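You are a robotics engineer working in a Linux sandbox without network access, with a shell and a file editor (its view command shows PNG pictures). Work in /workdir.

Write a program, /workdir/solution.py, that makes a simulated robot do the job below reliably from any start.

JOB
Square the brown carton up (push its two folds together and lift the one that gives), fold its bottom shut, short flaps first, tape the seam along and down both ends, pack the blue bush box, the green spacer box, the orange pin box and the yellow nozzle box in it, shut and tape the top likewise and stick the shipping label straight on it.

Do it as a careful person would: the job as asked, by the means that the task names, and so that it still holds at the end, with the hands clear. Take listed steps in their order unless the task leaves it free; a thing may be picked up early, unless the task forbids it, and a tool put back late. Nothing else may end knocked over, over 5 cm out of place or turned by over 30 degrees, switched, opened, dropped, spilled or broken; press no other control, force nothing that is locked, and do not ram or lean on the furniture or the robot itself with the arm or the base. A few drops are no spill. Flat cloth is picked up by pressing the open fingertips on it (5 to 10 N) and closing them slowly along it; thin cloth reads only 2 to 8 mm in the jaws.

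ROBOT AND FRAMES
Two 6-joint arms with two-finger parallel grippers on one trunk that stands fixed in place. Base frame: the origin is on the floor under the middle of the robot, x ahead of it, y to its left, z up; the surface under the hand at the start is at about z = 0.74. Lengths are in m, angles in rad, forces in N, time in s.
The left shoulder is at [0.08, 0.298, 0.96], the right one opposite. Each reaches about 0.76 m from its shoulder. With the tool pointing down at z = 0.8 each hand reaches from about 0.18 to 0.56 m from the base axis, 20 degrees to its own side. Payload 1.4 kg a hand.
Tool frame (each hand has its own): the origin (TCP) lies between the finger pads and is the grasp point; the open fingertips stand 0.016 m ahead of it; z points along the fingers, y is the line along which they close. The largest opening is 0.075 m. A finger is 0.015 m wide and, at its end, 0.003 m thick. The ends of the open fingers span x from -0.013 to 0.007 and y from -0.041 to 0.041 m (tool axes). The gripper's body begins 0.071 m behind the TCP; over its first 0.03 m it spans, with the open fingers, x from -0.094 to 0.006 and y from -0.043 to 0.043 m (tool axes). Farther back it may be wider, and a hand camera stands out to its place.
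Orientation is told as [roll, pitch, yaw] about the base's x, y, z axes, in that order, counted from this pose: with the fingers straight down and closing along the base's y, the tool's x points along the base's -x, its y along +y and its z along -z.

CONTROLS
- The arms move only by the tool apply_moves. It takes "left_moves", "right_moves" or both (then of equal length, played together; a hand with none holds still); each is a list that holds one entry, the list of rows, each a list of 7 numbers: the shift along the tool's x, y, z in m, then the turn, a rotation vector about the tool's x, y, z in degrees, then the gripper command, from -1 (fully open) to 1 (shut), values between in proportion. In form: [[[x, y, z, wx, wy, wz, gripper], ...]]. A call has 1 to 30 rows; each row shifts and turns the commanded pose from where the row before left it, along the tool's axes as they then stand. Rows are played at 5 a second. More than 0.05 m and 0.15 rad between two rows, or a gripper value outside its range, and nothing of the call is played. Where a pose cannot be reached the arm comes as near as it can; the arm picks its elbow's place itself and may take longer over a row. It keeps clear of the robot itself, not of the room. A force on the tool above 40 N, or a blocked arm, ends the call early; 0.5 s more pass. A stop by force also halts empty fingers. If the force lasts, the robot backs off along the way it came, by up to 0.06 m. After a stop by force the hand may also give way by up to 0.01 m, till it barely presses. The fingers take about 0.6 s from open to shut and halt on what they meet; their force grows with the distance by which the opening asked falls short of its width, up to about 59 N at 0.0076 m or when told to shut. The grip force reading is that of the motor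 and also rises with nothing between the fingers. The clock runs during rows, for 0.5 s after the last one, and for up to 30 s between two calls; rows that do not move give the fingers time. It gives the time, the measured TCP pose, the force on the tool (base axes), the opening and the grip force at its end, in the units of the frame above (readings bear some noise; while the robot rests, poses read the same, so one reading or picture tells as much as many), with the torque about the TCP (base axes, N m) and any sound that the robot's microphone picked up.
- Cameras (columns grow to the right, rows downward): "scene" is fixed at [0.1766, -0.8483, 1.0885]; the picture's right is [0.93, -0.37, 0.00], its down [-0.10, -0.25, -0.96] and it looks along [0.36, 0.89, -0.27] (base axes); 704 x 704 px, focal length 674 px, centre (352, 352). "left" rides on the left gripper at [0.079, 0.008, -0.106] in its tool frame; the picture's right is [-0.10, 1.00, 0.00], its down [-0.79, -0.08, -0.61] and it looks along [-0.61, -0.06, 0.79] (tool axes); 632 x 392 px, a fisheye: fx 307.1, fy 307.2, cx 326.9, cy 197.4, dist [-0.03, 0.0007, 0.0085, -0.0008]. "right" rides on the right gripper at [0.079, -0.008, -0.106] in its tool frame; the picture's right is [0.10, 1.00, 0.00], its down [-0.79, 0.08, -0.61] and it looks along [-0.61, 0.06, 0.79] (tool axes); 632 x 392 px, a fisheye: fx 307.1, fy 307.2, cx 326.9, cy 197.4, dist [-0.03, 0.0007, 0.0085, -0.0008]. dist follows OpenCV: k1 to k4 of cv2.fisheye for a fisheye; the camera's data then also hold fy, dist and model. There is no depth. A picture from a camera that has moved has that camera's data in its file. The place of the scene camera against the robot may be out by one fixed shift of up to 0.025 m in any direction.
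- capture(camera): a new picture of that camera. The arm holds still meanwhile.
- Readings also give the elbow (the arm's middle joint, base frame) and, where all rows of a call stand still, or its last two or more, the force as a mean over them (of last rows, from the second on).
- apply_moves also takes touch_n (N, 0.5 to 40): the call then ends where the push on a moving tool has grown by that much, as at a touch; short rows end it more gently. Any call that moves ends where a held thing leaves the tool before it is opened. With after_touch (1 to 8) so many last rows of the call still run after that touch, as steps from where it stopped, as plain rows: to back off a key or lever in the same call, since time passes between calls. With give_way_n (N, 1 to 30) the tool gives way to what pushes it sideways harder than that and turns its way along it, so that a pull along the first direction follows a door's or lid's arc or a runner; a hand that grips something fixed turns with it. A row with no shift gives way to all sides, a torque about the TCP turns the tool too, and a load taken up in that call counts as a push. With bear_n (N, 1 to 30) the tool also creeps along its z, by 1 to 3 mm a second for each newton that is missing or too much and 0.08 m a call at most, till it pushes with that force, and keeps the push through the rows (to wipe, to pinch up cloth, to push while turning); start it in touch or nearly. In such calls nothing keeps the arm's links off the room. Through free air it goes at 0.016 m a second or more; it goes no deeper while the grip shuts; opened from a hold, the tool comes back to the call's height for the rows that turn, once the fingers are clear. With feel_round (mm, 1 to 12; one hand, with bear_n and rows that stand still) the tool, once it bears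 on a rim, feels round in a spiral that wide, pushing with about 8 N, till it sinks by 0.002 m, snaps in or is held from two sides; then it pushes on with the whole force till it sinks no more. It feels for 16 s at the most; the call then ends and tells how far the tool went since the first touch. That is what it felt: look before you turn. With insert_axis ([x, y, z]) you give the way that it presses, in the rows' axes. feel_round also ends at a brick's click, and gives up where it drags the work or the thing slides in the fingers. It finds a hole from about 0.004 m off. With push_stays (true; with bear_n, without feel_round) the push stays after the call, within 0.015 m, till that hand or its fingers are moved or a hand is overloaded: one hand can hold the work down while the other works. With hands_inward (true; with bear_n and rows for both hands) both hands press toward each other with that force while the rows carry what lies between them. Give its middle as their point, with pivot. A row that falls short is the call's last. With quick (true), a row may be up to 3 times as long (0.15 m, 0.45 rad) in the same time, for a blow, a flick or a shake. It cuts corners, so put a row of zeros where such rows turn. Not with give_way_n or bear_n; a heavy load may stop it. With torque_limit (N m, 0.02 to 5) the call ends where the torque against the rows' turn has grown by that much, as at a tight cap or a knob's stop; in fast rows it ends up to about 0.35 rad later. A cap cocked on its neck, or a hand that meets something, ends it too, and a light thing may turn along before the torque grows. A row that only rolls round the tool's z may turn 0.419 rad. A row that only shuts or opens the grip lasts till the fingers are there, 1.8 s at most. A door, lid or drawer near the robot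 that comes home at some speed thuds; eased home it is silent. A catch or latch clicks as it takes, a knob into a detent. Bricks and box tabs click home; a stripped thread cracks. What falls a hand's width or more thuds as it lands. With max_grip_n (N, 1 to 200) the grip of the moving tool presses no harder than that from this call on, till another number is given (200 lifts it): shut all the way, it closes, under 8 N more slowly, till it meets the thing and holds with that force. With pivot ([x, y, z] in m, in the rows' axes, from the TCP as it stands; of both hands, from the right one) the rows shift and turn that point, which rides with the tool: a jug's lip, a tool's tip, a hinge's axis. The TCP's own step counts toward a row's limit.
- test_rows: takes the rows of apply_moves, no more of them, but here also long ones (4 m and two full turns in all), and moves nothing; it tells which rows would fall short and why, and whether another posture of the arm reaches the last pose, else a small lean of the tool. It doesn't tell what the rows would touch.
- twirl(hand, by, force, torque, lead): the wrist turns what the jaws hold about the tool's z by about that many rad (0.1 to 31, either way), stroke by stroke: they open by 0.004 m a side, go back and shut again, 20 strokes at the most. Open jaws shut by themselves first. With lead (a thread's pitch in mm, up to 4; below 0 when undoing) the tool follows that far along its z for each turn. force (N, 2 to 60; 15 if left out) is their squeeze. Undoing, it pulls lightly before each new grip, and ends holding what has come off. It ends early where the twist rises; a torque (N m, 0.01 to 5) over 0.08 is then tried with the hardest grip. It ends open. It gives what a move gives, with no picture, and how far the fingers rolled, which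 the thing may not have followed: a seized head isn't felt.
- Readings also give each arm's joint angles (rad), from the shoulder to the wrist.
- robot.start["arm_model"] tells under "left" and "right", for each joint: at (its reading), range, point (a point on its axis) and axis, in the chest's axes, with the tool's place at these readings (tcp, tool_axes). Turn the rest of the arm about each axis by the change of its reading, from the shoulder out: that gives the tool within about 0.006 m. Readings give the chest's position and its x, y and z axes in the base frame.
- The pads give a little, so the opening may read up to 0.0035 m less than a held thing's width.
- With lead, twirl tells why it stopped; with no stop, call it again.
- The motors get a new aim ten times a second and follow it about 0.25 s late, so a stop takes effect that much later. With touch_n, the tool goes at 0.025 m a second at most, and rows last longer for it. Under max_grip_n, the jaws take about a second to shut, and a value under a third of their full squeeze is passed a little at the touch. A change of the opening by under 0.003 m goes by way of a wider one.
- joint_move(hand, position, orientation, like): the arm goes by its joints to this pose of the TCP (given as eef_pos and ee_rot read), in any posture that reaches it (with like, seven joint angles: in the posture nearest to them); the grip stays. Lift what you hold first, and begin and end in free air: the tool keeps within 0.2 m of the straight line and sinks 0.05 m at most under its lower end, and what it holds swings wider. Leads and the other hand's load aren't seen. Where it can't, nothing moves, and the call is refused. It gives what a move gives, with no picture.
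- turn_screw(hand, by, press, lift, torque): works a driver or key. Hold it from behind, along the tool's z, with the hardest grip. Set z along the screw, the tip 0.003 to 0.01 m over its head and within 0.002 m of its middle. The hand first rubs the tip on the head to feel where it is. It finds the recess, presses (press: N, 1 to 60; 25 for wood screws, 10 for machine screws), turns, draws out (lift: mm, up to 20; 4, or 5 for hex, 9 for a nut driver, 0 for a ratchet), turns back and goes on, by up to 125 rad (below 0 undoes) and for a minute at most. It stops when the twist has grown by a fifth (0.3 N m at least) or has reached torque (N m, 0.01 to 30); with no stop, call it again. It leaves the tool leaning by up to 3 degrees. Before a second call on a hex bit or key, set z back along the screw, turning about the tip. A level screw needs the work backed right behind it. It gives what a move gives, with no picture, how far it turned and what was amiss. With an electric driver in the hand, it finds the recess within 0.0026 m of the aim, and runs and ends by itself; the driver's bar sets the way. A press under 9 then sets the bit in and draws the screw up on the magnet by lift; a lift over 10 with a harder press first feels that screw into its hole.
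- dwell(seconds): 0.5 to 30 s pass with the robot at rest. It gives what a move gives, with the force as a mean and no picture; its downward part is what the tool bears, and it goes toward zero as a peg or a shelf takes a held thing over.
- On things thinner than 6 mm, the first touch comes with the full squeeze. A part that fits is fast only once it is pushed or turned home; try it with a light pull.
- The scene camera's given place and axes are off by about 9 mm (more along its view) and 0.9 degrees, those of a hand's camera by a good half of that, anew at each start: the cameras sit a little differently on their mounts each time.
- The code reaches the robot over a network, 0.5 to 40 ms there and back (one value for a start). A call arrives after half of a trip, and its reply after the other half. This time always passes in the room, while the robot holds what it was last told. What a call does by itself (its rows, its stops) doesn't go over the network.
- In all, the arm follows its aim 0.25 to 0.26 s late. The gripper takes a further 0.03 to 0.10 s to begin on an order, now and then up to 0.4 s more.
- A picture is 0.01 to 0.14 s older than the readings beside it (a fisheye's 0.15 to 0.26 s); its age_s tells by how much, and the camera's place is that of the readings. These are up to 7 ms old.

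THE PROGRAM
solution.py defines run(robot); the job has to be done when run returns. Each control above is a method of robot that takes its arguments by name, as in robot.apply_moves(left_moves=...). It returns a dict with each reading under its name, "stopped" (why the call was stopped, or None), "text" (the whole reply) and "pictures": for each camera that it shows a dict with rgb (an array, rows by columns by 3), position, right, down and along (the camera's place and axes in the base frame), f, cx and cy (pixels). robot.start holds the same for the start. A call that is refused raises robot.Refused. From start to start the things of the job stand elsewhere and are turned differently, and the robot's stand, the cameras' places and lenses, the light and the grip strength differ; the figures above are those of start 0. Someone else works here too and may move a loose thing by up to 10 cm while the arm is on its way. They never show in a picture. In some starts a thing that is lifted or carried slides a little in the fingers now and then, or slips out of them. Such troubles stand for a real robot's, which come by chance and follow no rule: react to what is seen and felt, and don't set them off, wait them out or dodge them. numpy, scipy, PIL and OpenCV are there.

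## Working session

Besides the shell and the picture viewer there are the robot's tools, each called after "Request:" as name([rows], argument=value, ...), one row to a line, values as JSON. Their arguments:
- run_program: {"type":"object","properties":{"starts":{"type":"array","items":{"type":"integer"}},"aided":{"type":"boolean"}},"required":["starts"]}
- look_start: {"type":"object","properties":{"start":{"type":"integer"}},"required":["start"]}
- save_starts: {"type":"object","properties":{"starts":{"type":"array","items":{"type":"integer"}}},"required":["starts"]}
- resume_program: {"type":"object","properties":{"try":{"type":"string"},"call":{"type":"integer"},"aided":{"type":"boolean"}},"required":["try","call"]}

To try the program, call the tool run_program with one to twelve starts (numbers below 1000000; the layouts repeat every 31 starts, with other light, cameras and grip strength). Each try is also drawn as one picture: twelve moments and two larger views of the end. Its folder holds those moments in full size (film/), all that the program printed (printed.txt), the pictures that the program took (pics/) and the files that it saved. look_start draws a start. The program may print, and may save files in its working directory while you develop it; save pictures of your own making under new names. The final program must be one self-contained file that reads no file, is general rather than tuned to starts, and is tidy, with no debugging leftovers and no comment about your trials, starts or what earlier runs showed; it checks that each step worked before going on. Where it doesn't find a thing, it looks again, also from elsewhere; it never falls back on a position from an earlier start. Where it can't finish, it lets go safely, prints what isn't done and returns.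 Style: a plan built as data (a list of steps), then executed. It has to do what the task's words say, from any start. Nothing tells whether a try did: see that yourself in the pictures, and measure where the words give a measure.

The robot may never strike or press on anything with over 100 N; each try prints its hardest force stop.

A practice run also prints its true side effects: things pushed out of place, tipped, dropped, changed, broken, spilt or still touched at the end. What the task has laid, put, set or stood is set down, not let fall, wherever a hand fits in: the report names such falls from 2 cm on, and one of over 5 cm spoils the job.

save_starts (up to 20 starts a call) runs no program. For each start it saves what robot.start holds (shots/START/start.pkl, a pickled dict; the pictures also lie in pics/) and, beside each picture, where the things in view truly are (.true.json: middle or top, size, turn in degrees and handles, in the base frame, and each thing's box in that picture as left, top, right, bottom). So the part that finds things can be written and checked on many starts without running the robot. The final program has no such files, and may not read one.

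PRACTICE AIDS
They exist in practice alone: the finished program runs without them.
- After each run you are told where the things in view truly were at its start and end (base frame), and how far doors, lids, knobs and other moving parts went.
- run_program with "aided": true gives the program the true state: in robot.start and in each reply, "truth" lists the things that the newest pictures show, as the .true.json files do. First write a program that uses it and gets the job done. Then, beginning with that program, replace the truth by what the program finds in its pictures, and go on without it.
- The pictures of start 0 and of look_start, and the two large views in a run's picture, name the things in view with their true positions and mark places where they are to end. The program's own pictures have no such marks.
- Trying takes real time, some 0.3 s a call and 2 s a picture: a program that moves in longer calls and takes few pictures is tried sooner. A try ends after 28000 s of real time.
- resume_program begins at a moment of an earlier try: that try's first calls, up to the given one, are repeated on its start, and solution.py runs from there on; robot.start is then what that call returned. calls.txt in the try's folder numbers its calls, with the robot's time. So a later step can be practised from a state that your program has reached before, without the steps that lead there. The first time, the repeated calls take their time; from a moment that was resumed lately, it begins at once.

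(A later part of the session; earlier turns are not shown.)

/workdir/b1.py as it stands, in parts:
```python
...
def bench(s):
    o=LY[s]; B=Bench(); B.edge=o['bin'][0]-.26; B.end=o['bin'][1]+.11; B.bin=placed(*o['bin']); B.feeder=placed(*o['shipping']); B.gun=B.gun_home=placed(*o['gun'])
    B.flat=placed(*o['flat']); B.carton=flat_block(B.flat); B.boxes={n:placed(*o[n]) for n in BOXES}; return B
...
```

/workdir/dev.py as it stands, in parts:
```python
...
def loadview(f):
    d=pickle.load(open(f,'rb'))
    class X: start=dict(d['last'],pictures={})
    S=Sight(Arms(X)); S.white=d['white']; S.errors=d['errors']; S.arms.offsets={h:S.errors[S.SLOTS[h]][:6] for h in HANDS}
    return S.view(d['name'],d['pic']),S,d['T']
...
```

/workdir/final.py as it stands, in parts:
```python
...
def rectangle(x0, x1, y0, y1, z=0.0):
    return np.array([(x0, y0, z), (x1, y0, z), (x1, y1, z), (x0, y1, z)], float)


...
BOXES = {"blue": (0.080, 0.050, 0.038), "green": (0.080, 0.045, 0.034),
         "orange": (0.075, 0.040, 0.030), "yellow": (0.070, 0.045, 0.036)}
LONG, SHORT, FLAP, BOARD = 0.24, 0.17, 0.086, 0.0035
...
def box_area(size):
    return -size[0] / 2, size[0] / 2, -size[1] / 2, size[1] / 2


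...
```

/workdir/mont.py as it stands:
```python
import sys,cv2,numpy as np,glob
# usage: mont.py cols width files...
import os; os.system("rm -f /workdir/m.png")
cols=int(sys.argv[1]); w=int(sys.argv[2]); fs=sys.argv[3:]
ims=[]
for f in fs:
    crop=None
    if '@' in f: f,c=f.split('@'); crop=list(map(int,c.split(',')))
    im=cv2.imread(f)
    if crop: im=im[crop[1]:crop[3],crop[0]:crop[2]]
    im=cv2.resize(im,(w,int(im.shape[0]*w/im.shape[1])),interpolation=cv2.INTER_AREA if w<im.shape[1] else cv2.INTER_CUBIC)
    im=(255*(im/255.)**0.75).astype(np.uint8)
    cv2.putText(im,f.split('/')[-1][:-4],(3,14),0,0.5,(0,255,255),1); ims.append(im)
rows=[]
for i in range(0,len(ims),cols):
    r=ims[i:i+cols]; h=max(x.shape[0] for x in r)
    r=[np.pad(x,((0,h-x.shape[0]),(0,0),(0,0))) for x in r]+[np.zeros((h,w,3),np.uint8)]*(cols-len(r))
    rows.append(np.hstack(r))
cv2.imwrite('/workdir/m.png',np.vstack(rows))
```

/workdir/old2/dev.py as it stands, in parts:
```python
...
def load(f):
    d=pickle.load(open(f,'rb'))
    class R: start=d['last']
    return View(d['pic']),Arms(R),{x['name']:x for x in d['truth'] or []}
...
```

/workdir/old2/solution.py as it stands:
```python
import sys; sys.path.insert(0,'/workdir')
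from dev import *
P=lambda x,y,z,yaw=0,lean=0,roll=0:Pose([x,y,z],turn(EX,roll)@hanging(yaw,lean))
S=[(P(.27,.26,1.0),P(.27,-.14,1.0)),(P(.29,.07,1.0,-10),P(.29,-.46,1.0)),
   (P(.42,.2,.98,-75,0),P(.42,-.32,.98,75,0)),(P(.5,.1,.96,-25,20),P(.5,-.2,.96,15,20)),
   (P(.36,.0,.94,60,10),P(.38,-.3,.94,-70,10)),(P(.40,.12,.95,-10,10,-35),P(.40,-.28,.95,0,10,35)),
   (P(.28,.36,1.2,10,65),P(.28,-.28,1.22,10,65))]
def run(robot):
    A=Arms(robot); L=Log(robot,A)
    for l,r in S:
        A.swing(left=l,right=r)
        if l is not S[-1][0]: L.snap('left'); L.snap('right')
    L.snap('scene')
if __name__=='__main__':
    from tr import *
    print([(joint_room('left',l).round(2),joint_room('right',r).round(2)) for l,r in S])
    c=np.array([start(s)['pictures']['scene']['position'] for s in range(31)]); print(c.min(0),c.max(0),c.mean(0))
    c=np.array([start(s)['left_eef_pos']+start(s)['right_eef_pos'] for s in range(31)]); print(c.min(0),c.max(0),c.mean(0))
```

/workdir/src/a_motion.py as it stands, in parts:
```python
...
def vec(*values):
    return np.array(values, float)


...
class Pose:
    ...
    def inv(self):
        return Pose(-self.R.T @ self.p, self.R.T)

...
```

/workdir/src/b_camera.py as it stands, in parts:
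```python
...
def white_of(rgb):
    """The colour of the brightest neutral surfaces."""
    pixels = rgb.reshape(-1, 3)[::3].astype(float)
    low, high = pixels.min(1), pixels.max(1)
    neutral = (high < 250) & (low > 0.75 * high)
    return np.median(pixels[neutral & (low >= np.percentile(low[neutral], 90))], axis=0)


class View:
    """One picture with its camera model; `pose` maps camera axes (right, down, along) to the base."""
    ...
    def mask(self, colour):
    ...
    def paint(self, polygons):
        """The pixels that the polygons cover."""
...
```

```bash
cd /workdir && D=runs/107_start1006/pics; python3 mont.py 2 632 $D/413_left.png $D/416_left.png $D/424_left.png $D/443_left.png; sed -n 381,393p runs/107_start1006/calls.txt | tr '\n' ';'
```

```text
381 625.2 s capture;382 626.1 s apply_moves;383 632.6 s apply_moves;384 632.6 s capture;385 633.6 s apply_moves;386 635.7 s apply_moves;387 637.0 s apply_moves;388 638.2 s apply_moves;389 639.4 s apply_moves;390 640.9 s apply_moves;391 646.2 s apply_moves;392 646.2 s capture;393 647.2 s apply_moves;
```

View /workdir/m.png

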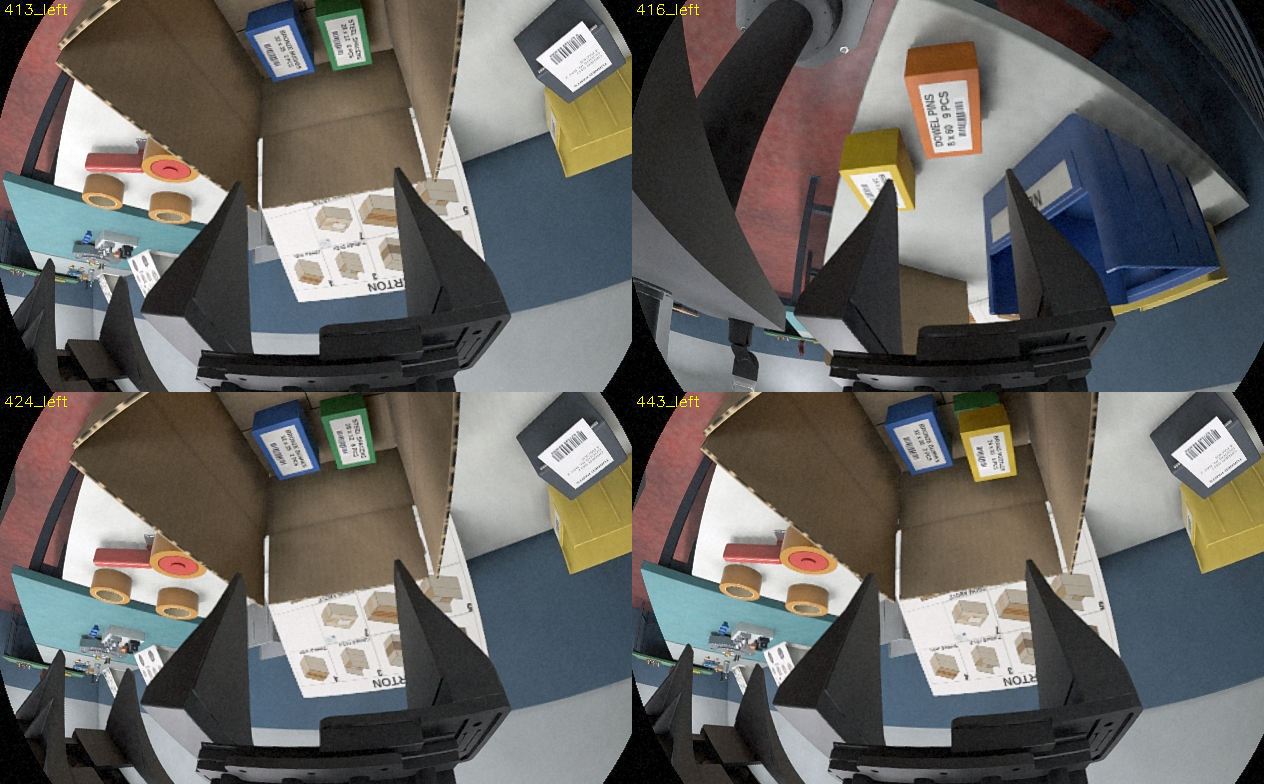

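```bash
cd /workdir && cat > ins.py <<'E'
import sys,re,json; sys.path.insert(0,'/workdir')
from dev import *
from multiprocessing import Pool
def counts(v,op):
    C=v.saturation*v.value; card=np.median(C[op&v.mask('card')]); r=[]
    for n in BOXES:
        m=op&v.mask(n)&~v.hidden
        r.append([m.sum(),ndimage.binary_opening(m,np.ones((3,3))).sum(),(m&(C>1.8*card)).sum(),ndimage.binary_opening(m&(C>1.8*card),np.ones((2,2))).sum()])
    return r
def one(d):
    out=[]; step=None
    for l in open(d+'/log.txt'):
        if l.startswith('=='): step=int(l.split()[1])
        m=re.match(r'#(\d+) t\d+ pack:\d+>is_inside:\d+ left',l)
        if m:
            v,S,T=loadview(d+'/v%03d.pkl'%int(m.group(1)))
            try: K=pickle.load(open(glob.glob(d+'/state_%02d_*'%(step+1))[0],'rb'))[0].bench.standing
            except Exception: continue
            r=counts(v,v.paint([K@rectangle(*box_area((LONG,SHORT)))]))
            for i,n in enumerate(BOXES):
                x=[x for k,x in T.items() if k.startswith(n)]; ins=bool(x) and np.abs((K.inv()@vec(*x[0]['centre']))[:2]).max()<.12
                if i>=step-9: out.append((d[5:],n,ins,r[i]))
    return out
if __name__=='__main__':
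    O=sum(Pool(6).map(one,sorted(glob.glob('runs/098_*')+glob.glob('runs/10[236]_*'))),[])
    for n in BOXES:
        for ins in (True,False):
            A=np.array([o[3] for o in O if o[1]==n and o[2]==ins])
            if len(A): print(n,ins,len(A),A.min(0),np.median(A,0),A.max(0))
    f='runs/107_start1006/pics/424_left'; p=json.load(open(f+'.json')); p['rgb']=cv2.imread(f+'.png')[...,::-1]
    v=View(p,white_of(cv2.imread('runs/107_start1006/pics/000_left.png')[...,::-1])); op=np.zeros(v.hue.shape,bool); op[:130,200:440]=1; print(counts(v,op))
E
python3 ins.py
```

```text
blue True 44 [1771 1769  660  657] [2081.5 2081.5  990.5  990.5] [2319 2319 1474 1471]
green True 44 [738 735 252 245] [1166.5 1134.   504.   495.5] [1514 1494  789  789]
green False 47 [0 0 0 0] [0. 0. 0. 0.] [0 0 0 0]
orange True 43 [2015 1965 1655 1655] [2628. 2254. 1881. 1881.] [3648 3332 2116 2116]
orange False 91 [0 0 0 0] [21.  0.  0.  0.] [589 154   0   0]
yellow True 42 [1300 1118 1180 1151] [1789.  1713.5 1662.  1652.5] [2326 2310 2171 2170]
yellow False 134 [0 0 0 0] [46.5  0.   0.   0. ] [194  32   0   0]
[[np.int64(2057), np.int64(2045), np.int64(959), np.int64(958)], [np.int64(1185), np.int64(1156), np.int64(367), np.int64(340)], [np.int64(181), np.int64(0), np.int64(0), np.int64(0)], [np.int64(47), np.int64(0), np.int64(0), np.int64(0)]]
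```

```bash
cd /workdir && cat src/l_pack.py && cat ins.py && wc -l src/*
```

```text
FLOOR = TABLE + 0.008
# Side and box underneath: two stacks in the far half leave room to crease the near flap inward.
STACKS = {"blue": (-1, None), "green": (1, None), "orange": (-1, "blue"), "yellow": (1, "green")}


def way_into_carton(bench, name, hold):
    """The hand's way down to the box's place in the carton, leaning over as far as its reach demands."""
    side, below = STACKS[name]
    carton, tip = bench.standing, hold @ TIP
    place = placed(*(carton @ vec(0.066, 0.035 * side, 0))[:2], carton.yaw, FLOOR + (bench.sizes[below][2] if below else 0))
    way = []
    for lift in np.linspace(carton.p[2] + FLAP + 0.04 - place.p[2], 0, 6):
        poses = [place @ fingertip(tip + lift * EZ, turn(EX, 5 * side) @ turn(EY, -more) @ hold.R) for more in range(0, 40, 2)]
        way.append(first_in_reach("left", poses, 0.11))
    return way


def is_inside(job, name):
    """Look down into the carton: whether the box's colour shows within its opening."""
    carton = job.bench.standing
    job.travel("left", watching("left", carton @ vec(0.03, 0, -0.06), carton @ vec(-0.03, 0.01, 0.15))[0], OPENING)
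    view, = job.sight.look("left")
    opening = view.paint([carton @ rectangle(*box_area((LONG, SHORT)))])
    return np.sum(opening & view.mask(name) & ~view.hidden) > 150


def pack(job, name):
    bench = job.bench
    for _ in range(8):
        job.travel("right", watching("right", bench.standing.p, bench.standing @ vec(0, -0.2, 0.18))[0], OPENING)
        grasp = next(bench.grasps("left", name, bench.boxes[name], PACKING_WAYS, bench.obstacles(name)), None)
        if not grasp:
            if not shift_a_box(job, [name]) and not shift_a_box(job, list(bench.boxes)):
                break
        elif take_box(job, "left", name, grasp):
            job.travel("left", way_into_carton(bench, name, grasp[2])[0])
            if holds_box(job, "left", name):
                find_carton(job, free=("right",))
            set_box(job, "left", name, way_into_carton(bench, name, grasp[2]))
            last_held = job.arms.pose("left").p
            if is_inside(job, name):
                return
            find_fallen(job, "left", name, grasp[0].p, last_held)
    raise Failed(f"the {name} box cannot be packed")
import sys,re,json; sys.path.insert(0,'/workdir')
from dev import *
from multiprocessing import Pool
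def counts(v,op):
    C=v.saturation*v.value; card=np.median(C[op&v.mask('card')]); r=[]
    for n in BOXES:
        m=op&v.mask(n)&~v.hidden
        r.append([m.sum(),ndimage.binary_opening(m,np.ones((3,3))).sum(),(m&(C>1.8*card)).sum(),ndimage.binary_opening(m&(C>1.8*card),np.ones((2,2))).sum()])
    return r
def one(d):
    out=[]; step=None
    for l in open(d+'/log.txt'):
        if l.startswith('=='): step=int(l.split()[1])
        m=re.match(r'#(\d+) t\d+ pack:\d+>is_inside:\d+ left',l)
        if m:
            v,S,T=loadview(d+'/v%03d.pkl'%int(m.group(1)))
            try: K=pickle.load(open(glob.glob(d+'/state_%02d_*'%(step+1))[0],'rb'))[0].bench.standing
            except Exception: continue
            r=counts(v,v.paint([K@rectangle(*box_area((LONG,SHORT)))]))
            for i,n in enumerate(BOXES):
                x=[x for k,x in T.items() if k.startswith(n)]; ins=bool(x) and np.abs((K.inv()@vec(*x[0]['centre']))[:2]).max()<.12
                if i>=step-9: out.append((d[5:],n,ins,r[i]))
    return out
if __name__=='__main__':
    O=sum(Pool(6).map(one,sorted(glob.glob('runs/098_*')+glob.glob('runs/10[236]_*'))),[])
    for n in BOXES:
        for ins in (True,False):
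            A=np.array([o[3] for o in O if o[1]==n and o[2]==ins])
            if len(A): print(n,ins,len(A),A.min(0),np.median(A,0),A.max(0))
    f='runs/107_start1006/pics/424_left'; p=json.load(open(f+'.json')); p['rgb']=cv2.imread(f+'.png')[...,::-1]
    v=View(p,white_of(cv2.imread('runs/107_start1006/pics/000_left.png')[...,::-1])); op=np.zeros(v.hue.shape,bool); op[:130,200:440]=1; print(counts(v,op))
   379 src/a_motion.py
    88 src/b_camera.py
   232 src/c_fit.py
   155 src/d_things.py
    70 src/e_poses.py
   190 src/f_bench.py
   194 src/g_job.py
   118 src/h_boxes.py
   329 src/i_carton.py
   212 src/j_flaps.py
   329 src/k_tape.py
    46 src/l_pack.py
   183 src/m_label.py
    36 src/z_plan.py
  2561 total
```

```bash
cd /workdir && cat src/m_label.py && ls runs/107_start1009/ && cat runs/107_start1009/printed.txt && ls runs/107_start1009/pics | tail -30
```

```text
LABEL_BITE, LABEL_GAP = 0.012, 0.03
LABEL_FREE = LABEL[1] - LABEL[0] - LABEL_BITE
LABEL_SKEWS = (0, -15, 15, -30, 30, 23, -45, 45, 38, -60)
LABEL_SPOT = Pose((0, -0.042, 2 * BOARD - 0.001))


def label_grip(roll, skew, across):
    """The fingers on the label's free end, in the label's axes; their pads bend it without twisting it."""
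    return fingertip(vec(LABEL[0] + LABEL_BITE, across, 0), turn(EY, 22 + 0.1 * abs(skew)) @ hanging(skew, 90) @ turn(EZ, roll))


def peeling(label, grip):
    """The hand's way to the label, and up and back with it."""
    return [label @ grip.moved(vec(x, 0, z))
            for x, z in ((-0.04, 0.014), (-0.02, 0.004), (0, 0.003), (0.004, 0.03), (0.02, 0.07), (0.02, 0.11), (-0.03, 0.12))]


def laying(spot, grip):
    """The hand's way down with the label, whose far edge comes to rest first."""
    return [spot @ grip.moved(vec(LABEL_FREE * (1 - cos(angle)), 0, LABEL_FREE * sin(angle) + above))
            for angle, above in ((42, 0.025), (42, 0), (30, 0), (18, 0), (4, 0))]


def leaving(spot, pose):
    """The hand's way out from under the label's end and away from the other arm."""
    return [pose.moved(spot.R @ shift) for shift in ((-0.03, 0, 0.003), (-0.035, 0.06, 0.025))]


def on_label(spot, along, across=0.0, above=0.0):
    return spot @ fingertip(vec(along, across, above), hanging(90, 10))


def lookout(carton):
    return watching("right", carton @ LABEL_SPOT.p, carton @ vec(0.09, -0.15, 0.15))[0]


def lying_label(job, views, guess, leeway):
    """Where a flat label lies, its height within about `leeway` of the guess; None where there is none."""
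    shape = Shape(lambda v: placed(*v) @ rectangle(*LABEL), [("white", quads(0, 1))],
                  (*guess.p[:2], guess.yaw, guess.p[2]), (*LOOSE, leeway))
    job.sight.fit(views, [shape], (20, 10, 5, 3))
    return placed(*shape.values) if shape.agreement > 0.6 else None


def label_slip(job, views, grip):
    """How the label, which droops from the left hand, has slid out and turned about the fingertips."""
    def slid(x, y, yaw, z, twist):
        return placed(x, y, yaw, z).moved(grip @ TIP) @ Pose(R=turn(turn(EY, 24) @ EX, twist)) @ Pose(-(grip @ TIP))

    def build(v):
        slopes = np.array([(cos(angle), 0, -sin(angle)) for angle in vec(0.55, 0.8, 1, 1.1) * v[5]])
        spine = np.cumsum(np.vstack([LABEL[0] * EX, slopes * LABEL[1] / 2]), axis=0)
        return grip.inv() @ slid(*v[:5]) @ np.vstack([spine + y * EY for y in LABEL[2:]])

    parts = [("white", [(i, i + 1, i + 6, i + 5) for i in range(4)])]
    shapes = [Shape(build, parts, (x, y, 0, -0.003, twist, 39), (0.015, 0.015, 10, 0.01, 8, 4), "left")
              for x, y, twist in product((0.006, -0.01), (0.006, -0.014), (-12, 0, 12))]
    for shape in shapes:
        job.sight.fit(views, [shape], (25, 12, 6, 3))
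    shape = max(shapes, key=lambda shape: shape.agreement)
    return slid(*shape.values[:5] * (1, 0, 1, 0, 0)) if shape.agreement > 0.55 and shape.doubt[2] < 1.5 else Pose()


def choose_label_grip(bench, carton):
    """The margin and the grip with which the left hand can peel the label off and lay it on a carton that stands there."""
    others, spot = bench.obstacles("label", "carton"), carton @ LABEL_SPOT
    right_arm = arm_balls("right", on_label(spot, 0.02), 0.0)

    def room(grip):
        ways = ((peeling(bench.feeder.moved(FEEDER[5] * EZ), grip), LABEL_GAP, others + [standing_block(carton, 0, 2 * HALF_SHUT)]),
                (laying(spot, grip), 0.0, others))
        between_arms = ball_gap(arm_balls("left", leaving(spot, spot @ grip)[0], 0.0), right_arm) - 0.012
        return min(between_arms, *(margin("left", pose, gap, obstacles) for way, gap, obstacles in ways for pose in way))

    grips = (label_grip(roll, skew, across - 0.0004 * skew) for across, skew, roll in product((0, 0.012, -0.012), LABEL_SKEWS, (90, -90))
             if abs(across - 0.0004 * skew) < 0.026)
    return first_good(((room(grip), grip) for grip in grips), 0.015)


def drag_carton(job, goal):
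    """Slide the shut carton along with the right hand's fingertips pressed on its top."""
    arms, bench = job.arms, job.bench
    touch = fingertip(2 * BOARD * EZ, hanging(35, 8))
    job.travel("right", (bench.standing @ touch).moved(0.07 * EZ), OPENING)
    find_carton(job, SHUT)
    start = bench.standing
    arms.go("right", (start @ touch).moved(0.02 * EZ))
    met = start.inv() @ arms.bear("right", start @ touch, -10 * EZ)
    pull = 4 * (goal.p - start.p) / max(start.apart(goal)[0], 0.04) - 10 * EZ
    arms.go("right", *(loaded("right", start.toward(goal, share) @ met, pull) for share in np.linspace(0, 1, 6)),
            loaded("right", goal @ met, -5 * EZ), goal @ met, (goal @ met).moved(0.11 * EZ), speed=0.07, spin=25)
    bench.stand(goal, SHUT)
    find_carton(job, SHUT)


def clear_way_to_label(job):
    """Slide the carton aside, if the left hand needs its room to get at the label."""
    bench = job.bench
    places = [placed(bench.work.p[0], bench.work.p[1] - shift, bench.work.yaw - angle, bench.standing.p[2])
              for angle in (0, 16, 32) for shift in (0.06, 0.1, 0.13, 0.16)]
    for _ in range(3):
        now = choose_label_grip(bench, bench.standing)[0]
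        if now > 0.004:
            return
        free = (p for p in places if min(thing.clearance(standing_block(p).rim()) for thing in bench.fixtures()) > 0.03)
        room, goal = first_good(((choose_label_grip(bench, place.moved(0.025 * EY))[0], place) for place in free), 0.015)
        if room < now + 0.004:
            return
        drag_carton(job, goal)


def take_label(job):
    """Pinch the label's free end and peel it off the feeder; returns how it sits in the left hand."""
    arms, bench = job.arms, job.bench
    for _ in range(5):
        job.go_and_see("left", bench.feeder.p + FEEDER[5] * EZ, 0.26)
        bench.feeder = job.find("feeder", "left", bench.feeder)
        clear_way_to_label(job)
        job.travel("right", lookout(bench.standing).moved(-0.08 * EY), OPENING)
        label, grip = bench.feeder.moved(FEEDER[5] * EZ), choose_label_grip(bench, bench.standing)[1]
        job.travel("left", peeling(label, grip)[-1], LABEL_GAP)
        views = job.sight.look("left")
        shape = feeder_shape((*label.p[:2], label.yaw))
        job.sight.fit(views, [shape])
        if shape.agreement < 0.25 or shape.place.apart(bench.feeder)[0] > 0.02:
            continue
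        label = shape.place.moved(FEEDER[5] * EZ)
        way = peeling(lying_label(job, views, label, 0.006) or label, grip)
        arms.go("left", way[0], speed=0.12)
        arms.play([{"left": way[1]}, {"left": way[2]}, {"left_gap": 0.0, "rows": 5}], speed=0.06)
        if arms.width("left") < 0.002:
            arms.go("left", *way[3:], speed=0.05)
            if evidence(job.sight.look("left"), "dark", label @ level_grid((-0.02, 0.05, -0.033, 0.033), 0)).mean() > -0.1:
                return grip
        arms.play([{"left_gap": LABEL_GAP, "rows": 3}, {"left": way[0]}], speed=0.06)
    raise Failed("the label cannot be taken")


def stick_label(job):
    """Lay the label along one top flap, hold it down while the left hand lets go, and press it on all over."""
    arms, bench = job.arms, job.bench
    grip = take_label(job)
    job.travel("left", laying(bench.standing @ LABEL_SPOT, grip)[0].moved(0.02 * EZ))
    arms.play([{"left": laying(bench.standing @ LABEL_SPOT, grip)[0], "right": lookout(bench.standing)}], speed=0.1)
    views = job.sight.look("right", "scene")
    find_carton(job, SHUT, views=views, free=("right",))
    spot = bench.standing @ LABEL_SPOT
    way = laying(spot, label_slip(job, views, grip).inv() @ grip)
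    arms.go("left", *way, speed=0.05)
    arms.go("right", on_label(spot, 0.045, 0, 0.03), gap=0.0)
    met = arms.bear("right", on_label(spot, 0.045), -7 * EZ)
    spot = spot.moved(met.p - on_label(spot, 0.045).p)

    def dab(*at):
        return [on_label(spot, *at, 0.012), *[loaded("right", on_label(spot, *at), -9 * EZ)] * 3, on_label(spot, *at, 0.012)]

    arms.go("right", dab(0.045)[-1], *dab(0.02)[:-1], speed=0.08)
    out, away = leaving(spot, way[-1])
    arms.play([{"left_gap": 0.012, "rows": 3}, {"left": out, "speed": 0.03}, {"left": away}])
    job.travel("left", resting("left"), OPENING)
    arms.play([{"right": on_label(spot, 0.02, 0, 0.02), "rows": 3}, {"right_gap": 0.049, "rows": 3}])
    arms.go("right", *(pose for at in product((0.02, 0, -0.02), (0, -0.026, 0.026)) for pose in dab(*at)), speed=0.08)
    arms.go("right", lookout(bench.standing), gap=OPENING)
    views = job.sight.look("right", "scene")
    find_carton(job, SHUT, views=views)
    label = lying_label(job, views, bench.standing @ LABEL_SPOT, 0.002)
    if not label or abs(wrap(label.yaw - bench.standing.yaw)) > 5:
        raise Failed("the label does not lie straight on the carton")


def stand_clear(job):
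    """Put down what is still held, and take both hands out of the way."""
    arms, bench = job.arms, job.bench
    if bench.gun_home and not bench.gun and holds_gun(job):
        lay_gun(job, *bench.gun_taken)
    for h in HANDS:
        if job.loads[h] is not None and not job.has_lost(h):
            arms.go(h, arms.aim(h).moved((TABLE + 0.03 - arms.aim(h).p[2]) * EZ), touch_n=10)
        job.loads[h] = None
        arms.play([{h + "_gap": min(OPENING, arms.width(h) + 0.015), "rows": 3}])
        job.travel(h, resting(h), OPENING)
calls.txt
film
film.png
pics
printed.txt
solution.py
Stopped: the label does not lie straight on the carton.
Not done: stick the label on; take the hands clear.
550_scene.json
550_scene.png
563_left.json
563_left.png
564_scene.json
564_scene.png
615_left.json
615_left.png
616_right.json
616_right.png
617_scene.json
617_scene.png
619_right.json
619_right.png
627_right.json
627_right.png
629_left.json
629_left.png
632_left.json
632_left.png
636_left.json
636_left.png
639_right.json
639_right.png
640_scene.json
640_scene.png
654_right.json
654_right.png
655_scene.json
655_scene.png
```

```bash
cd /workdir && P=runs/107_start1009/pics; python3 mont.py 3 1800 $P/629_left.png $P/632_left.png $P/636_left.png $P/639_right.png $P/640_scene.png $P/654_right.png; tail -45 runs/107_start1009/calls.txt | cut -c1-200
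```

```text
581 909.7 s capture
582 909.8 s capture
583 909.8 s capture
584 913.6 s apply_moves
585 913.6 s capture
586 915.2 s apply_moves
587 917.1 s apply_moves
588 918.1 s apply_moves
589 919.6 s apply_moves
590 920.6 s apply_moves
591 922.2 s apply_moves
592 925.4 s apply_moves
593 925.4 s capture
594 927.4 s apply_moves
595 927.5 s capture
596 931.0 s apply_moves
597 936.1 s apply_moves
598 936.1 s capture
599 937.7 s apply_moves
600 940.8 s apply_moves
601 945.0 s apply_moves
602 945.0 s capture
603 947.1 s apply_moves
604 948.5 s apply_moves
605 948.5 s capture
606 948.5 s capture
607 952.5 s apply_moves
608 954.3 s apply_moves
609 955.4 s apply_moves
610 956.1 s apply_moves
611 957.8 s apply_moves
612 959.2 s apply_moves
613 965.8 s apply_moves
614 966.5 s apply_moves
615 968.4 s apply_moves
616 975.0 s apply_moves
617 981.5 s apply_moves
618 985.8 s apply_moves
619 987.5 s apply_moves
620 987.5 s capture
621 987.6 s capture
622 989.0 s apply_moves
623 989.9 s apply_moves
624 991.1 s apply_moves
625 994.8 s apply_moves
```

View /workdir/m.png

```text
read_image /workdir/m.png failed: ret.returncode=1, ret.stderr=b'convert: the picture is 5400x2916 pixels; each side may be at most 4096\n'
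```

```bash
cd /workdir && P=runs/107_start1009/pics; python3 mont.py 3 632 $P/629_left.png $P/632_left.png $P/636_left.png $P/639_right.png $P/640_scene.png $P/654_right.png
```

```text
(no output)
```

View /workdir/m.png

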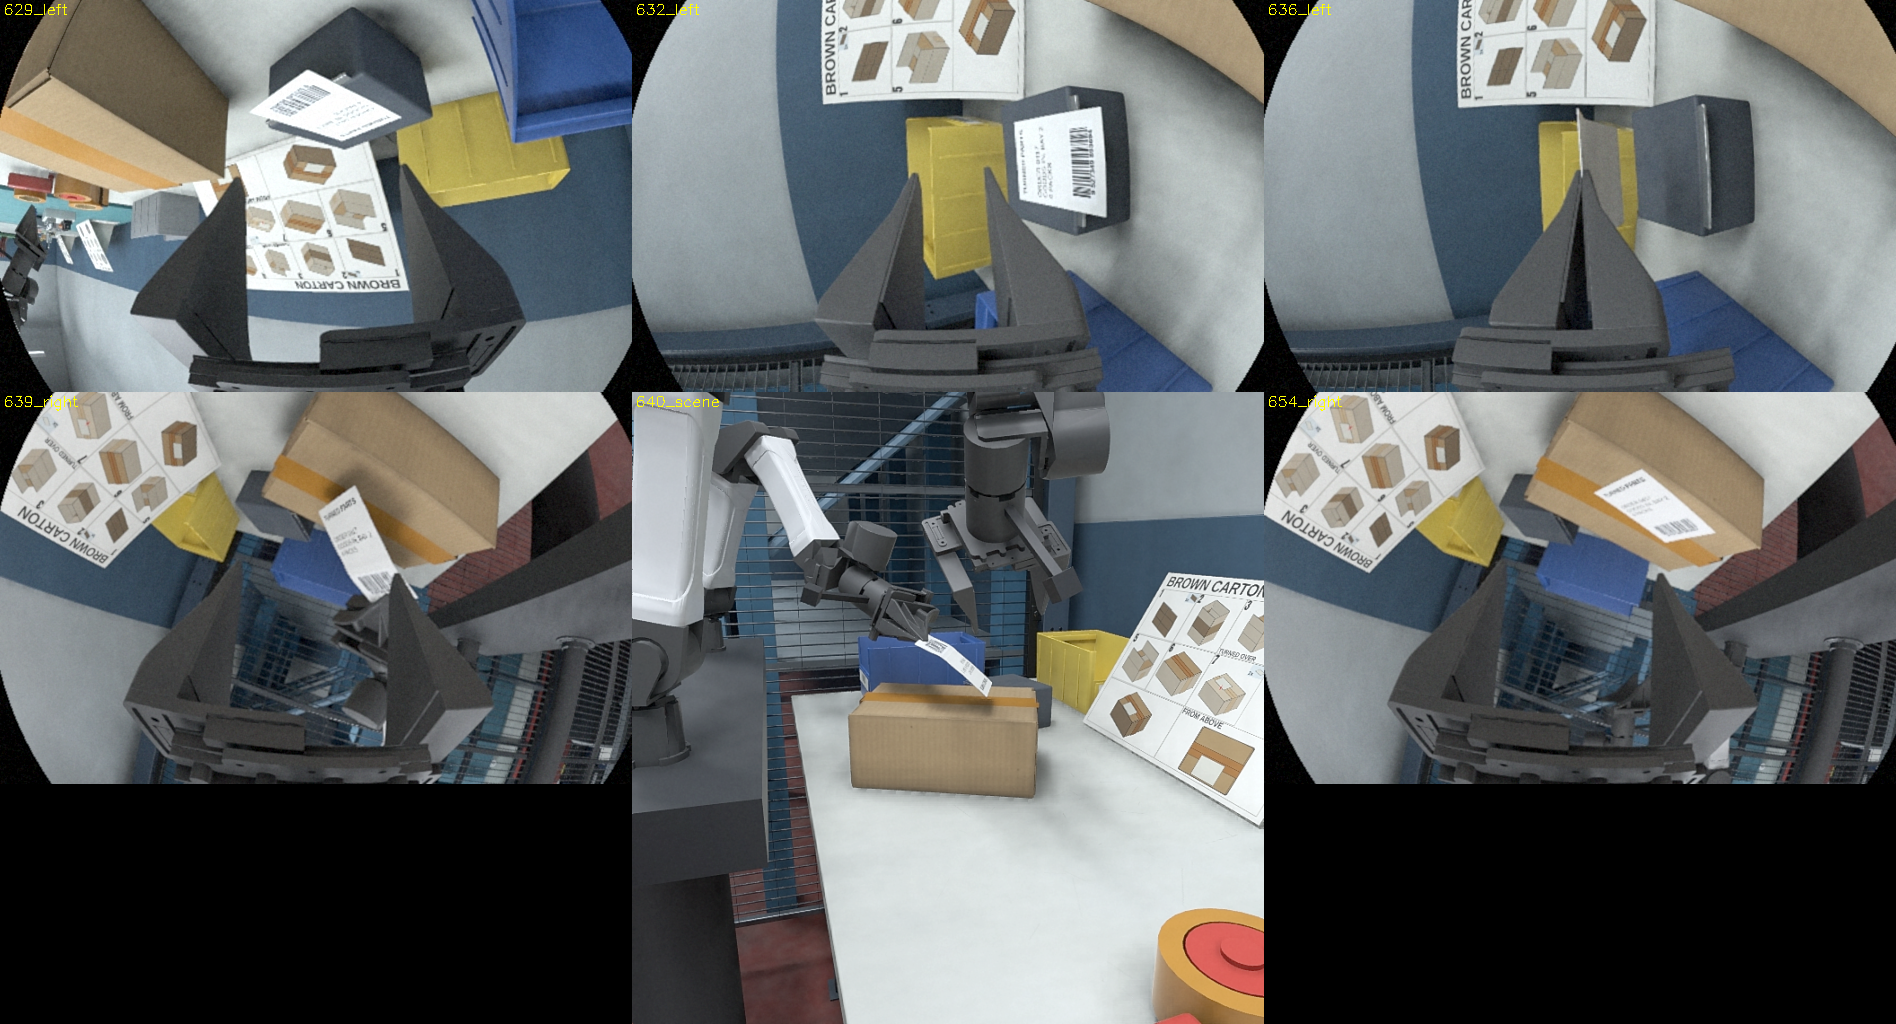

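```bash
cd /workdir && ls -t *.py | head -30; cat dev.py; grep -l label_slip *.py
```

```text
ins.py
good_107.py
solution.py
final.py
e.py
t2.py
t1.py
lg4.py
lg3.py
lg2.py
it.py
gs5.py
gs4.py
gs3.py
gs2.py
gs.py
lay2.py
dev.py
t.py
good_101.py
drop_exp.py
mv.py
tz.py
t3.py
b7.py
b6.py
b5.py
b1.py
b4.py
b3.py
import glob, os, sys, time, pickle, traceback, shutil
SRC=os.environ.get('SRC','/workdir/src')
_text=''
for _f in sorted(glob.glob(SRC+'/*.py')):
    _t=open(_f).read(); _text+=_t; exec(compile(_t, _f, 'exec'))
del run
np.set_printoptions(precision=3,suppress=True,linewidth=170)
mm=lambda v:'['+' '.join('%d'%round(1000*x) for x in np.ravel(v))+']'
rd=lambda v:'['+' '.join('%d'%round(x) for x in np.ravel(v))+']'
def draw(im,v,pts,col=(0,255,0),s=1,closed=False,pose=None):
    pts=np.array(pts,float)
    if closed: pts=np.vstack([pts,pts[:1]])
    P=np.vstack([np.linspace(a,b,12) for a,b in zip(pts[:-1],pts[1:])])
    uv=(v.project(P,pose)+.5)*s-.5
    cv2.polylines(im,[np.round(np.clip(uv,-5000,5000)*8).astype(np.int32)],False,col,1,cv2.LINE_AA,3)
def canvas(v,s=1): return cv2.resize(np.ascontiguousarray(v.rgb[...,::-1]),None,fx=s,fy=s,interpolation=cv2.INTER_CUBIC)
def overlay(v,shapes,s=1):
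    im=canvas(v,s); h=cv2.resize(v.hidden.astype(np.uint8),im.shape[1::-1])>0; im[h]=im[h]*.7
    for sh in shapes:
        if sh.carrier and not len(sh.values) and sh.carrier!=v.name: continue
        C=sh.build(sh.values); C=v.tools[sh.carrier]@C if sh.carrier else C
        for c,F in sh.parts:
            for f in F: draw(im,v,C[list(f)],s=s,closed=True)
    return im
class Proxy:
    def __init__(s,robot): s.robot,s.start,s.Refused,s.n,s.t=robot,robot.start,robot.Refused,0,robot.start['t']; s.T={}; s.now={}; s.job=None; s.note(robot.start); s.log=open('log.txt','w',1)
    def note(s,r):
        s.t=r.get('t',s.t)
        if r.get('truth'): s.now={x['name']:x for x in r['truth']}; s.T.update(s.now)
    def __getattr__(s,name):
        def call(**k):
            r=getattr(s.robot,name)(**k); s.n+=1; s.note(r)
            who=[f for f in traceback.extract_stack()[:-1] if '/src' in f.filename and 'a_motion' not in f.filename and 'c_fit' not in f.filename or f.filename.endswith('solution.py')]
            o='#%d t%.0f %s'%(s.n,s.t,'>'.join('%s:%d'%(f.name,f.lineno) for f in who[-2:]))
            if name=='capture': r['pictures'][k['camera']]['call']=s.n; s.log.write(o+' '+k['camera']+'\n'); return r
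            notes=[l[:130] for l in r['text'].split('\n') if not l.startswith(('left_','right_','t:','chest','stops so')) and 'joints allow' not in l]
            if [x for x in notes if x not in('heard: rip','heard: snap') and 'as much as was asked' not in x]: s.notes=getattr(s,'__dict__').get('notes',0)+1; s.notes<5 and print('  NOTE',o,' '.join(notes).replace('approached as far as the arm can','').replace('; the commanded pose is now the measured one','')[:120])
            for h in HANDS:
                if h+'_moves' in k: o+=' |%s %s F%s w%.1f'%(h[0],mm(r[h+'_eef_pos']),rd(r[h+'_contact_force']),1000*r[h+'_gripper_width'])
            s.log.write(o+' '+carton_text(s.now)+' '.join(notes)+'\n')
            return r
        return call
def carton_text(T):
    o=''
    for n,x in T.items():
        if n=='brown carton inside': o+='in%s y%s '%(mm(x['top']),x['yaw'])
        elif n=='brown carton': o+='c%s t%s '%(mm(x['centre']),x['tilt'])
    return o+' '.join('%s=%.0f'%(''.join(w[0] for w in n.split()[2:]),x['now']) for n,x in sorted(T.items()) if 'now' in x and (abs(x['now'])>2 or 'right wall' in n) and 'left wall' not in n and 'back wall' not in n)
R=None; DRAWN={}
_view=Sight.view
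def view(self,name,picture):
    v=_view(self,name,picture); v.call=picture.get('call',0)
    if R:
        pickle.dump(dict(name=name,pic=picture,T=R.now,last={k:x for k,x in self.arms.last.items() if k not in('pictures','truth')},errors=self.errors,white=self.white),open('v%03d.pkl'%v.call,'wb'))
        DRAWN[v.call]=(v,{})
    return v
Sight.view=view
_fit=Sight.fit
def fit(self,views,shapes,*a,**k):
    _fit(self,views,shapes,*a,**k)
    if R:
        for v in views:
            for sh in shapes: DRAWN.setdefault(v.call,(v,{}))[1][str(sh.parts)[:40]+str(sh.carrier)]=sh
        if max(sh.agreement for sh in shapes)>.3: R.log.write('   fit '+' '.join('%s %s %s a%.2f n%d'%(sh.parts[0][0],mm(sh.values[:2]),np.round(sh.values[2:],3 if sh.carrier else 0).tolist(),sh.agreement,sh.sought) for sh in shapes if len(sh.values))+'\n')
Sight.fit=fit
def flush():
    for c,(v,sh) in DRAWN.items(): cv2.imwrite('o%03d_%s.png'%(c,v.name),overlay(v,sh.values()))
    DRAWN.clear()
def save(job,i):
    a=job.arms; r,l=a.robot,a.last; a.robot=None; a.last={k:x for k,x in l.items() if k not in('pictures','truth')}
    pickle.dump((job,i,R.n,R.T),open('state_%02d_%d_%.1f.pk'%(i,R.n,R.t),'wb')); a.robot,a.last=r,l
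def begin(robot,state=None):
    global R
    R=Proxy(robot); i=0; open('src.txt','w').write(_text)
    if robot.start['t']>1:
        best=None
        for f in sorted(glob.glob('/workdir/runs/*/state_*.pk')):
            if abs(float(f.split('_')[-1][:-3])-robot.start['t'])<8:
                x=pickle.load(open(f,'rb')); e=sum(np.abs(vec(*x[0].arms.last[h+'_eef_pos'])-robot.start[h+'_eef_pos']).sum() for h in HANDS)+.002*abs(float(f.split('_')[-1][:-3])-robot.start['t'])
                if best is None or e<=best[0]: best=(e,f,x)
        job,i,R.n,T=best[2]; R.T={**T,**R.T}; print('from',best[1][14:],'%.4f'%best[0]); job.arms.robot=R; job.arms.last=robot.start
    else: job=Job(R)
    R.job=job; return job,i
def harness(robot,last=99,after=None):
    job,i=begin(robot)
    try:
        for i in range(i,min(last+1,len(PLAN))):
            title,step,*a=PLAN[i]; R.log.write('== %d %s\n'%(i,title)); step(job,*a); flush()
            job.arms.last=R.dwell(seconds=.5); save(job,i+1); print('%d#%d'%(i,R.n),end=' ')
        if after: after(job,R)
        if last==99: lab(job,'DONE')
    except Failed as e: print('FAILED',i,'#%d'%R.n,e)
    except Exception: print(traceback.format_exc()[-900:])
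    flush()
def report(job,name):
    B=job.bench
    if name=='survey': return 'edge %.2f end %.2f bin%s sq%s %d w%s'%(B.edge,B.end,mm(B.bin.p[:2]),mm(B.squaring.p[:2]),round(B.squaring.yaw),mm(B.work.p[:2]))
    return carton_text(R.now) if name!='make_room' else ''
def state(run,i):
    return pickle.load(open(glob.glob('/workdir/runs/%s*/state_%02d_*'%(run,i))[0],'rb'))
def loadview(f):
    d=pickle.load(open(f,'rb'))
    class X: start=dict(d['last'],pictures={})
    S=Sight(Arms(X)); S.white=d['white']; S.errors=d['errors']; S.arms.offsets={h:S.errors[S.SLOTS[h]][:6] for h in HANDS}
    return S.view(d['name'],d['pic']),S,d['T']
def show(job,tag='',frame=None,hands=HANDS,at=TIP):
    A=job.arms; F=frame or Pose(); o='%s #%d'%(tag,R.n)
    for h in hands:
        m=A.pose(h); p=at[h] if isinstance(at,dict) else at
        o+=' |%s %s r%s F%s'%(h[0],mm(F.inv()@(m@p)),rd(F.R.T@np.degrees(rotvec(m.R@A.aim(h).R.T))),rd(F.R.T@A.force(h)))
    print(o,carton_text(R.now))
def mark(job,i):
    job.arms.last=R.dwell(seconds=.5); save(job,i); print('mark #%d'%R.n)
def snap(job,*cams): job.sight.look(*(cams or ['scene'])); flush()
def ang(n):
    v=[x['now'] for k,x in R.now.items() if k.endswith(n)]
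    return v[0] if v else None
FINE={}
_play=Arms.play
def play(self,legs,**k):
    names=[f.name for f in traceback.extract_stack()]
    hit=[n for n in names if n in FINE]
    if not hit or 'swing' in names: return _play(self,legs,**k)
    for leg in legs:
        r=_play(self,[leg],**k)
        if FINE[hit[-1]]: snap(R.job,*FINE[hit[-1]].split())
        if r: return r
Arms.play=play
_begin=begin
def begin(robot):
    job,i=_begin(robot)
    vars(job.bench).setdefault('flaps',OPEN)
    if job.bench.edge and not getattr(job.bench,'roll',None): job.bench.roll=placed(job.bench.edge+.14,job.bench.gun_home.p[1]-.16,0)
    for k,v in vars(Bench()).items(): vars(job.bench).setdefault(k,v)
    vars(job.arms).setdefault("unsure",set(HANDS))
    return job,i
def true_gun(A,gr):
    x=[x for x in A.last['truth'] if 'gun' in x['name']][0]; G=A.pose('right')@gr.inv()
    def mk(v): return Pose(G.p+v[:3],Rotation.from_rotvec(v[3:]).as_matrix()@G.R)
    def f(v):
        g=mk(v); r=[(g@vec(.0934,.017,0)-x['centre'])/.0003,[(np.degrees(np.arccos(g.R[2,2]))-x['tilt'])/.3,wrap(g.yaw-x['yaw'])/.3*min(1,3*np.hypot(*g.R[:2,0]))],v[:3]/.01,v[3:]/.03]
        if 'handles' in x: r.append((g.p-x['handles'][0])/.0003)
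        return np.concatenate(r)
    return mk(least_squares(f,np.zeros(6)).x)
def gs(job,t=''):
    A=job.arms; K=job.bench.standing; gr=TAPING_GRIP
    f=lambda g:'%s s%.0f h%.0f t%.0f'%(mm(g@ROLLER),np.degrees(np.arcsin(g.R[2,2])),np.degrees(np.arcsin(g.R[0,2])),np.degrees(np.arctan2(g.R[0,0],-g.R[2,0])))
    try: tr=f(K.inv()@true_gun(A,gr))
    except Exception: tr='?'
    c=R.now.get('brown carton')
    o='%s r%s true%s c%s %s'%(t,mm(K.inv()@A.pose('right')@gr.inv()@ROLLER),tr,mm(K.inv()@vec(*c['centre'])) if c else '',A.heard)
    q=arm_posture('right',A.pose('right'))[0]; J=twists('right',q); P=A.pose('right'); g=P@gr.inv()
    tau=STIFFNESS*(arm_posture('right',A.aim('right'))[0]-q)-J@np.r_[GUN_WEIGHT,np.cross(g@GUN_MIDDLE-P.p,GUN_WEIGHT)]
    M=J[:,:3]+np.cross(J[:,3:],g@ROLLER-P.p); w=vec(1,1,1,8,8,8)[:,None]; o+=' E'+rd(K.R.T@np.linalg.lstsq(M*w,tau*w[:,0],rcond=None)[0])
    open('gun.txt','a').write(o+'\n')
def trace_gun():
    _go=Arms.go
    def go(self,hand,*a,**k):
        r=_go(self,hand,*a,**k)
        if 'roll_tape' in [f.name for f in traceback.extract_stack()]: gs(R.job,str(R.n))
        return r
    Arms.go=go
_tc=tape_contrast
def tape_contrast(*a):
    r=_tc(*a)
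    if R: R.log.write(('%.2f'%r if r is not None else '-')+(' ' if a[2] is not SEAM[-1][0] else ' contrast\n'))
    return r
def lab(job,t=''):
    x=R.now.get('shipping label'); K=job.bench.standing
    print(t,R.n,x and '%s %s %s y%.1f t%s %s'%(mm(x['centre']),mm(K.inv()@vec(*x['centre'])),mm(x['size']),wrap(x['yaw']+90-K.yaw,180),x['tilt'],x['foot_top_z']),'tip',mm(K.inv()@job.arms.pose('left')@TIP),'w%.1f'%(1000*job.arms.width('left')),job.arms.heard)
final.py
good_101.py
good_107.py
solution.py
```

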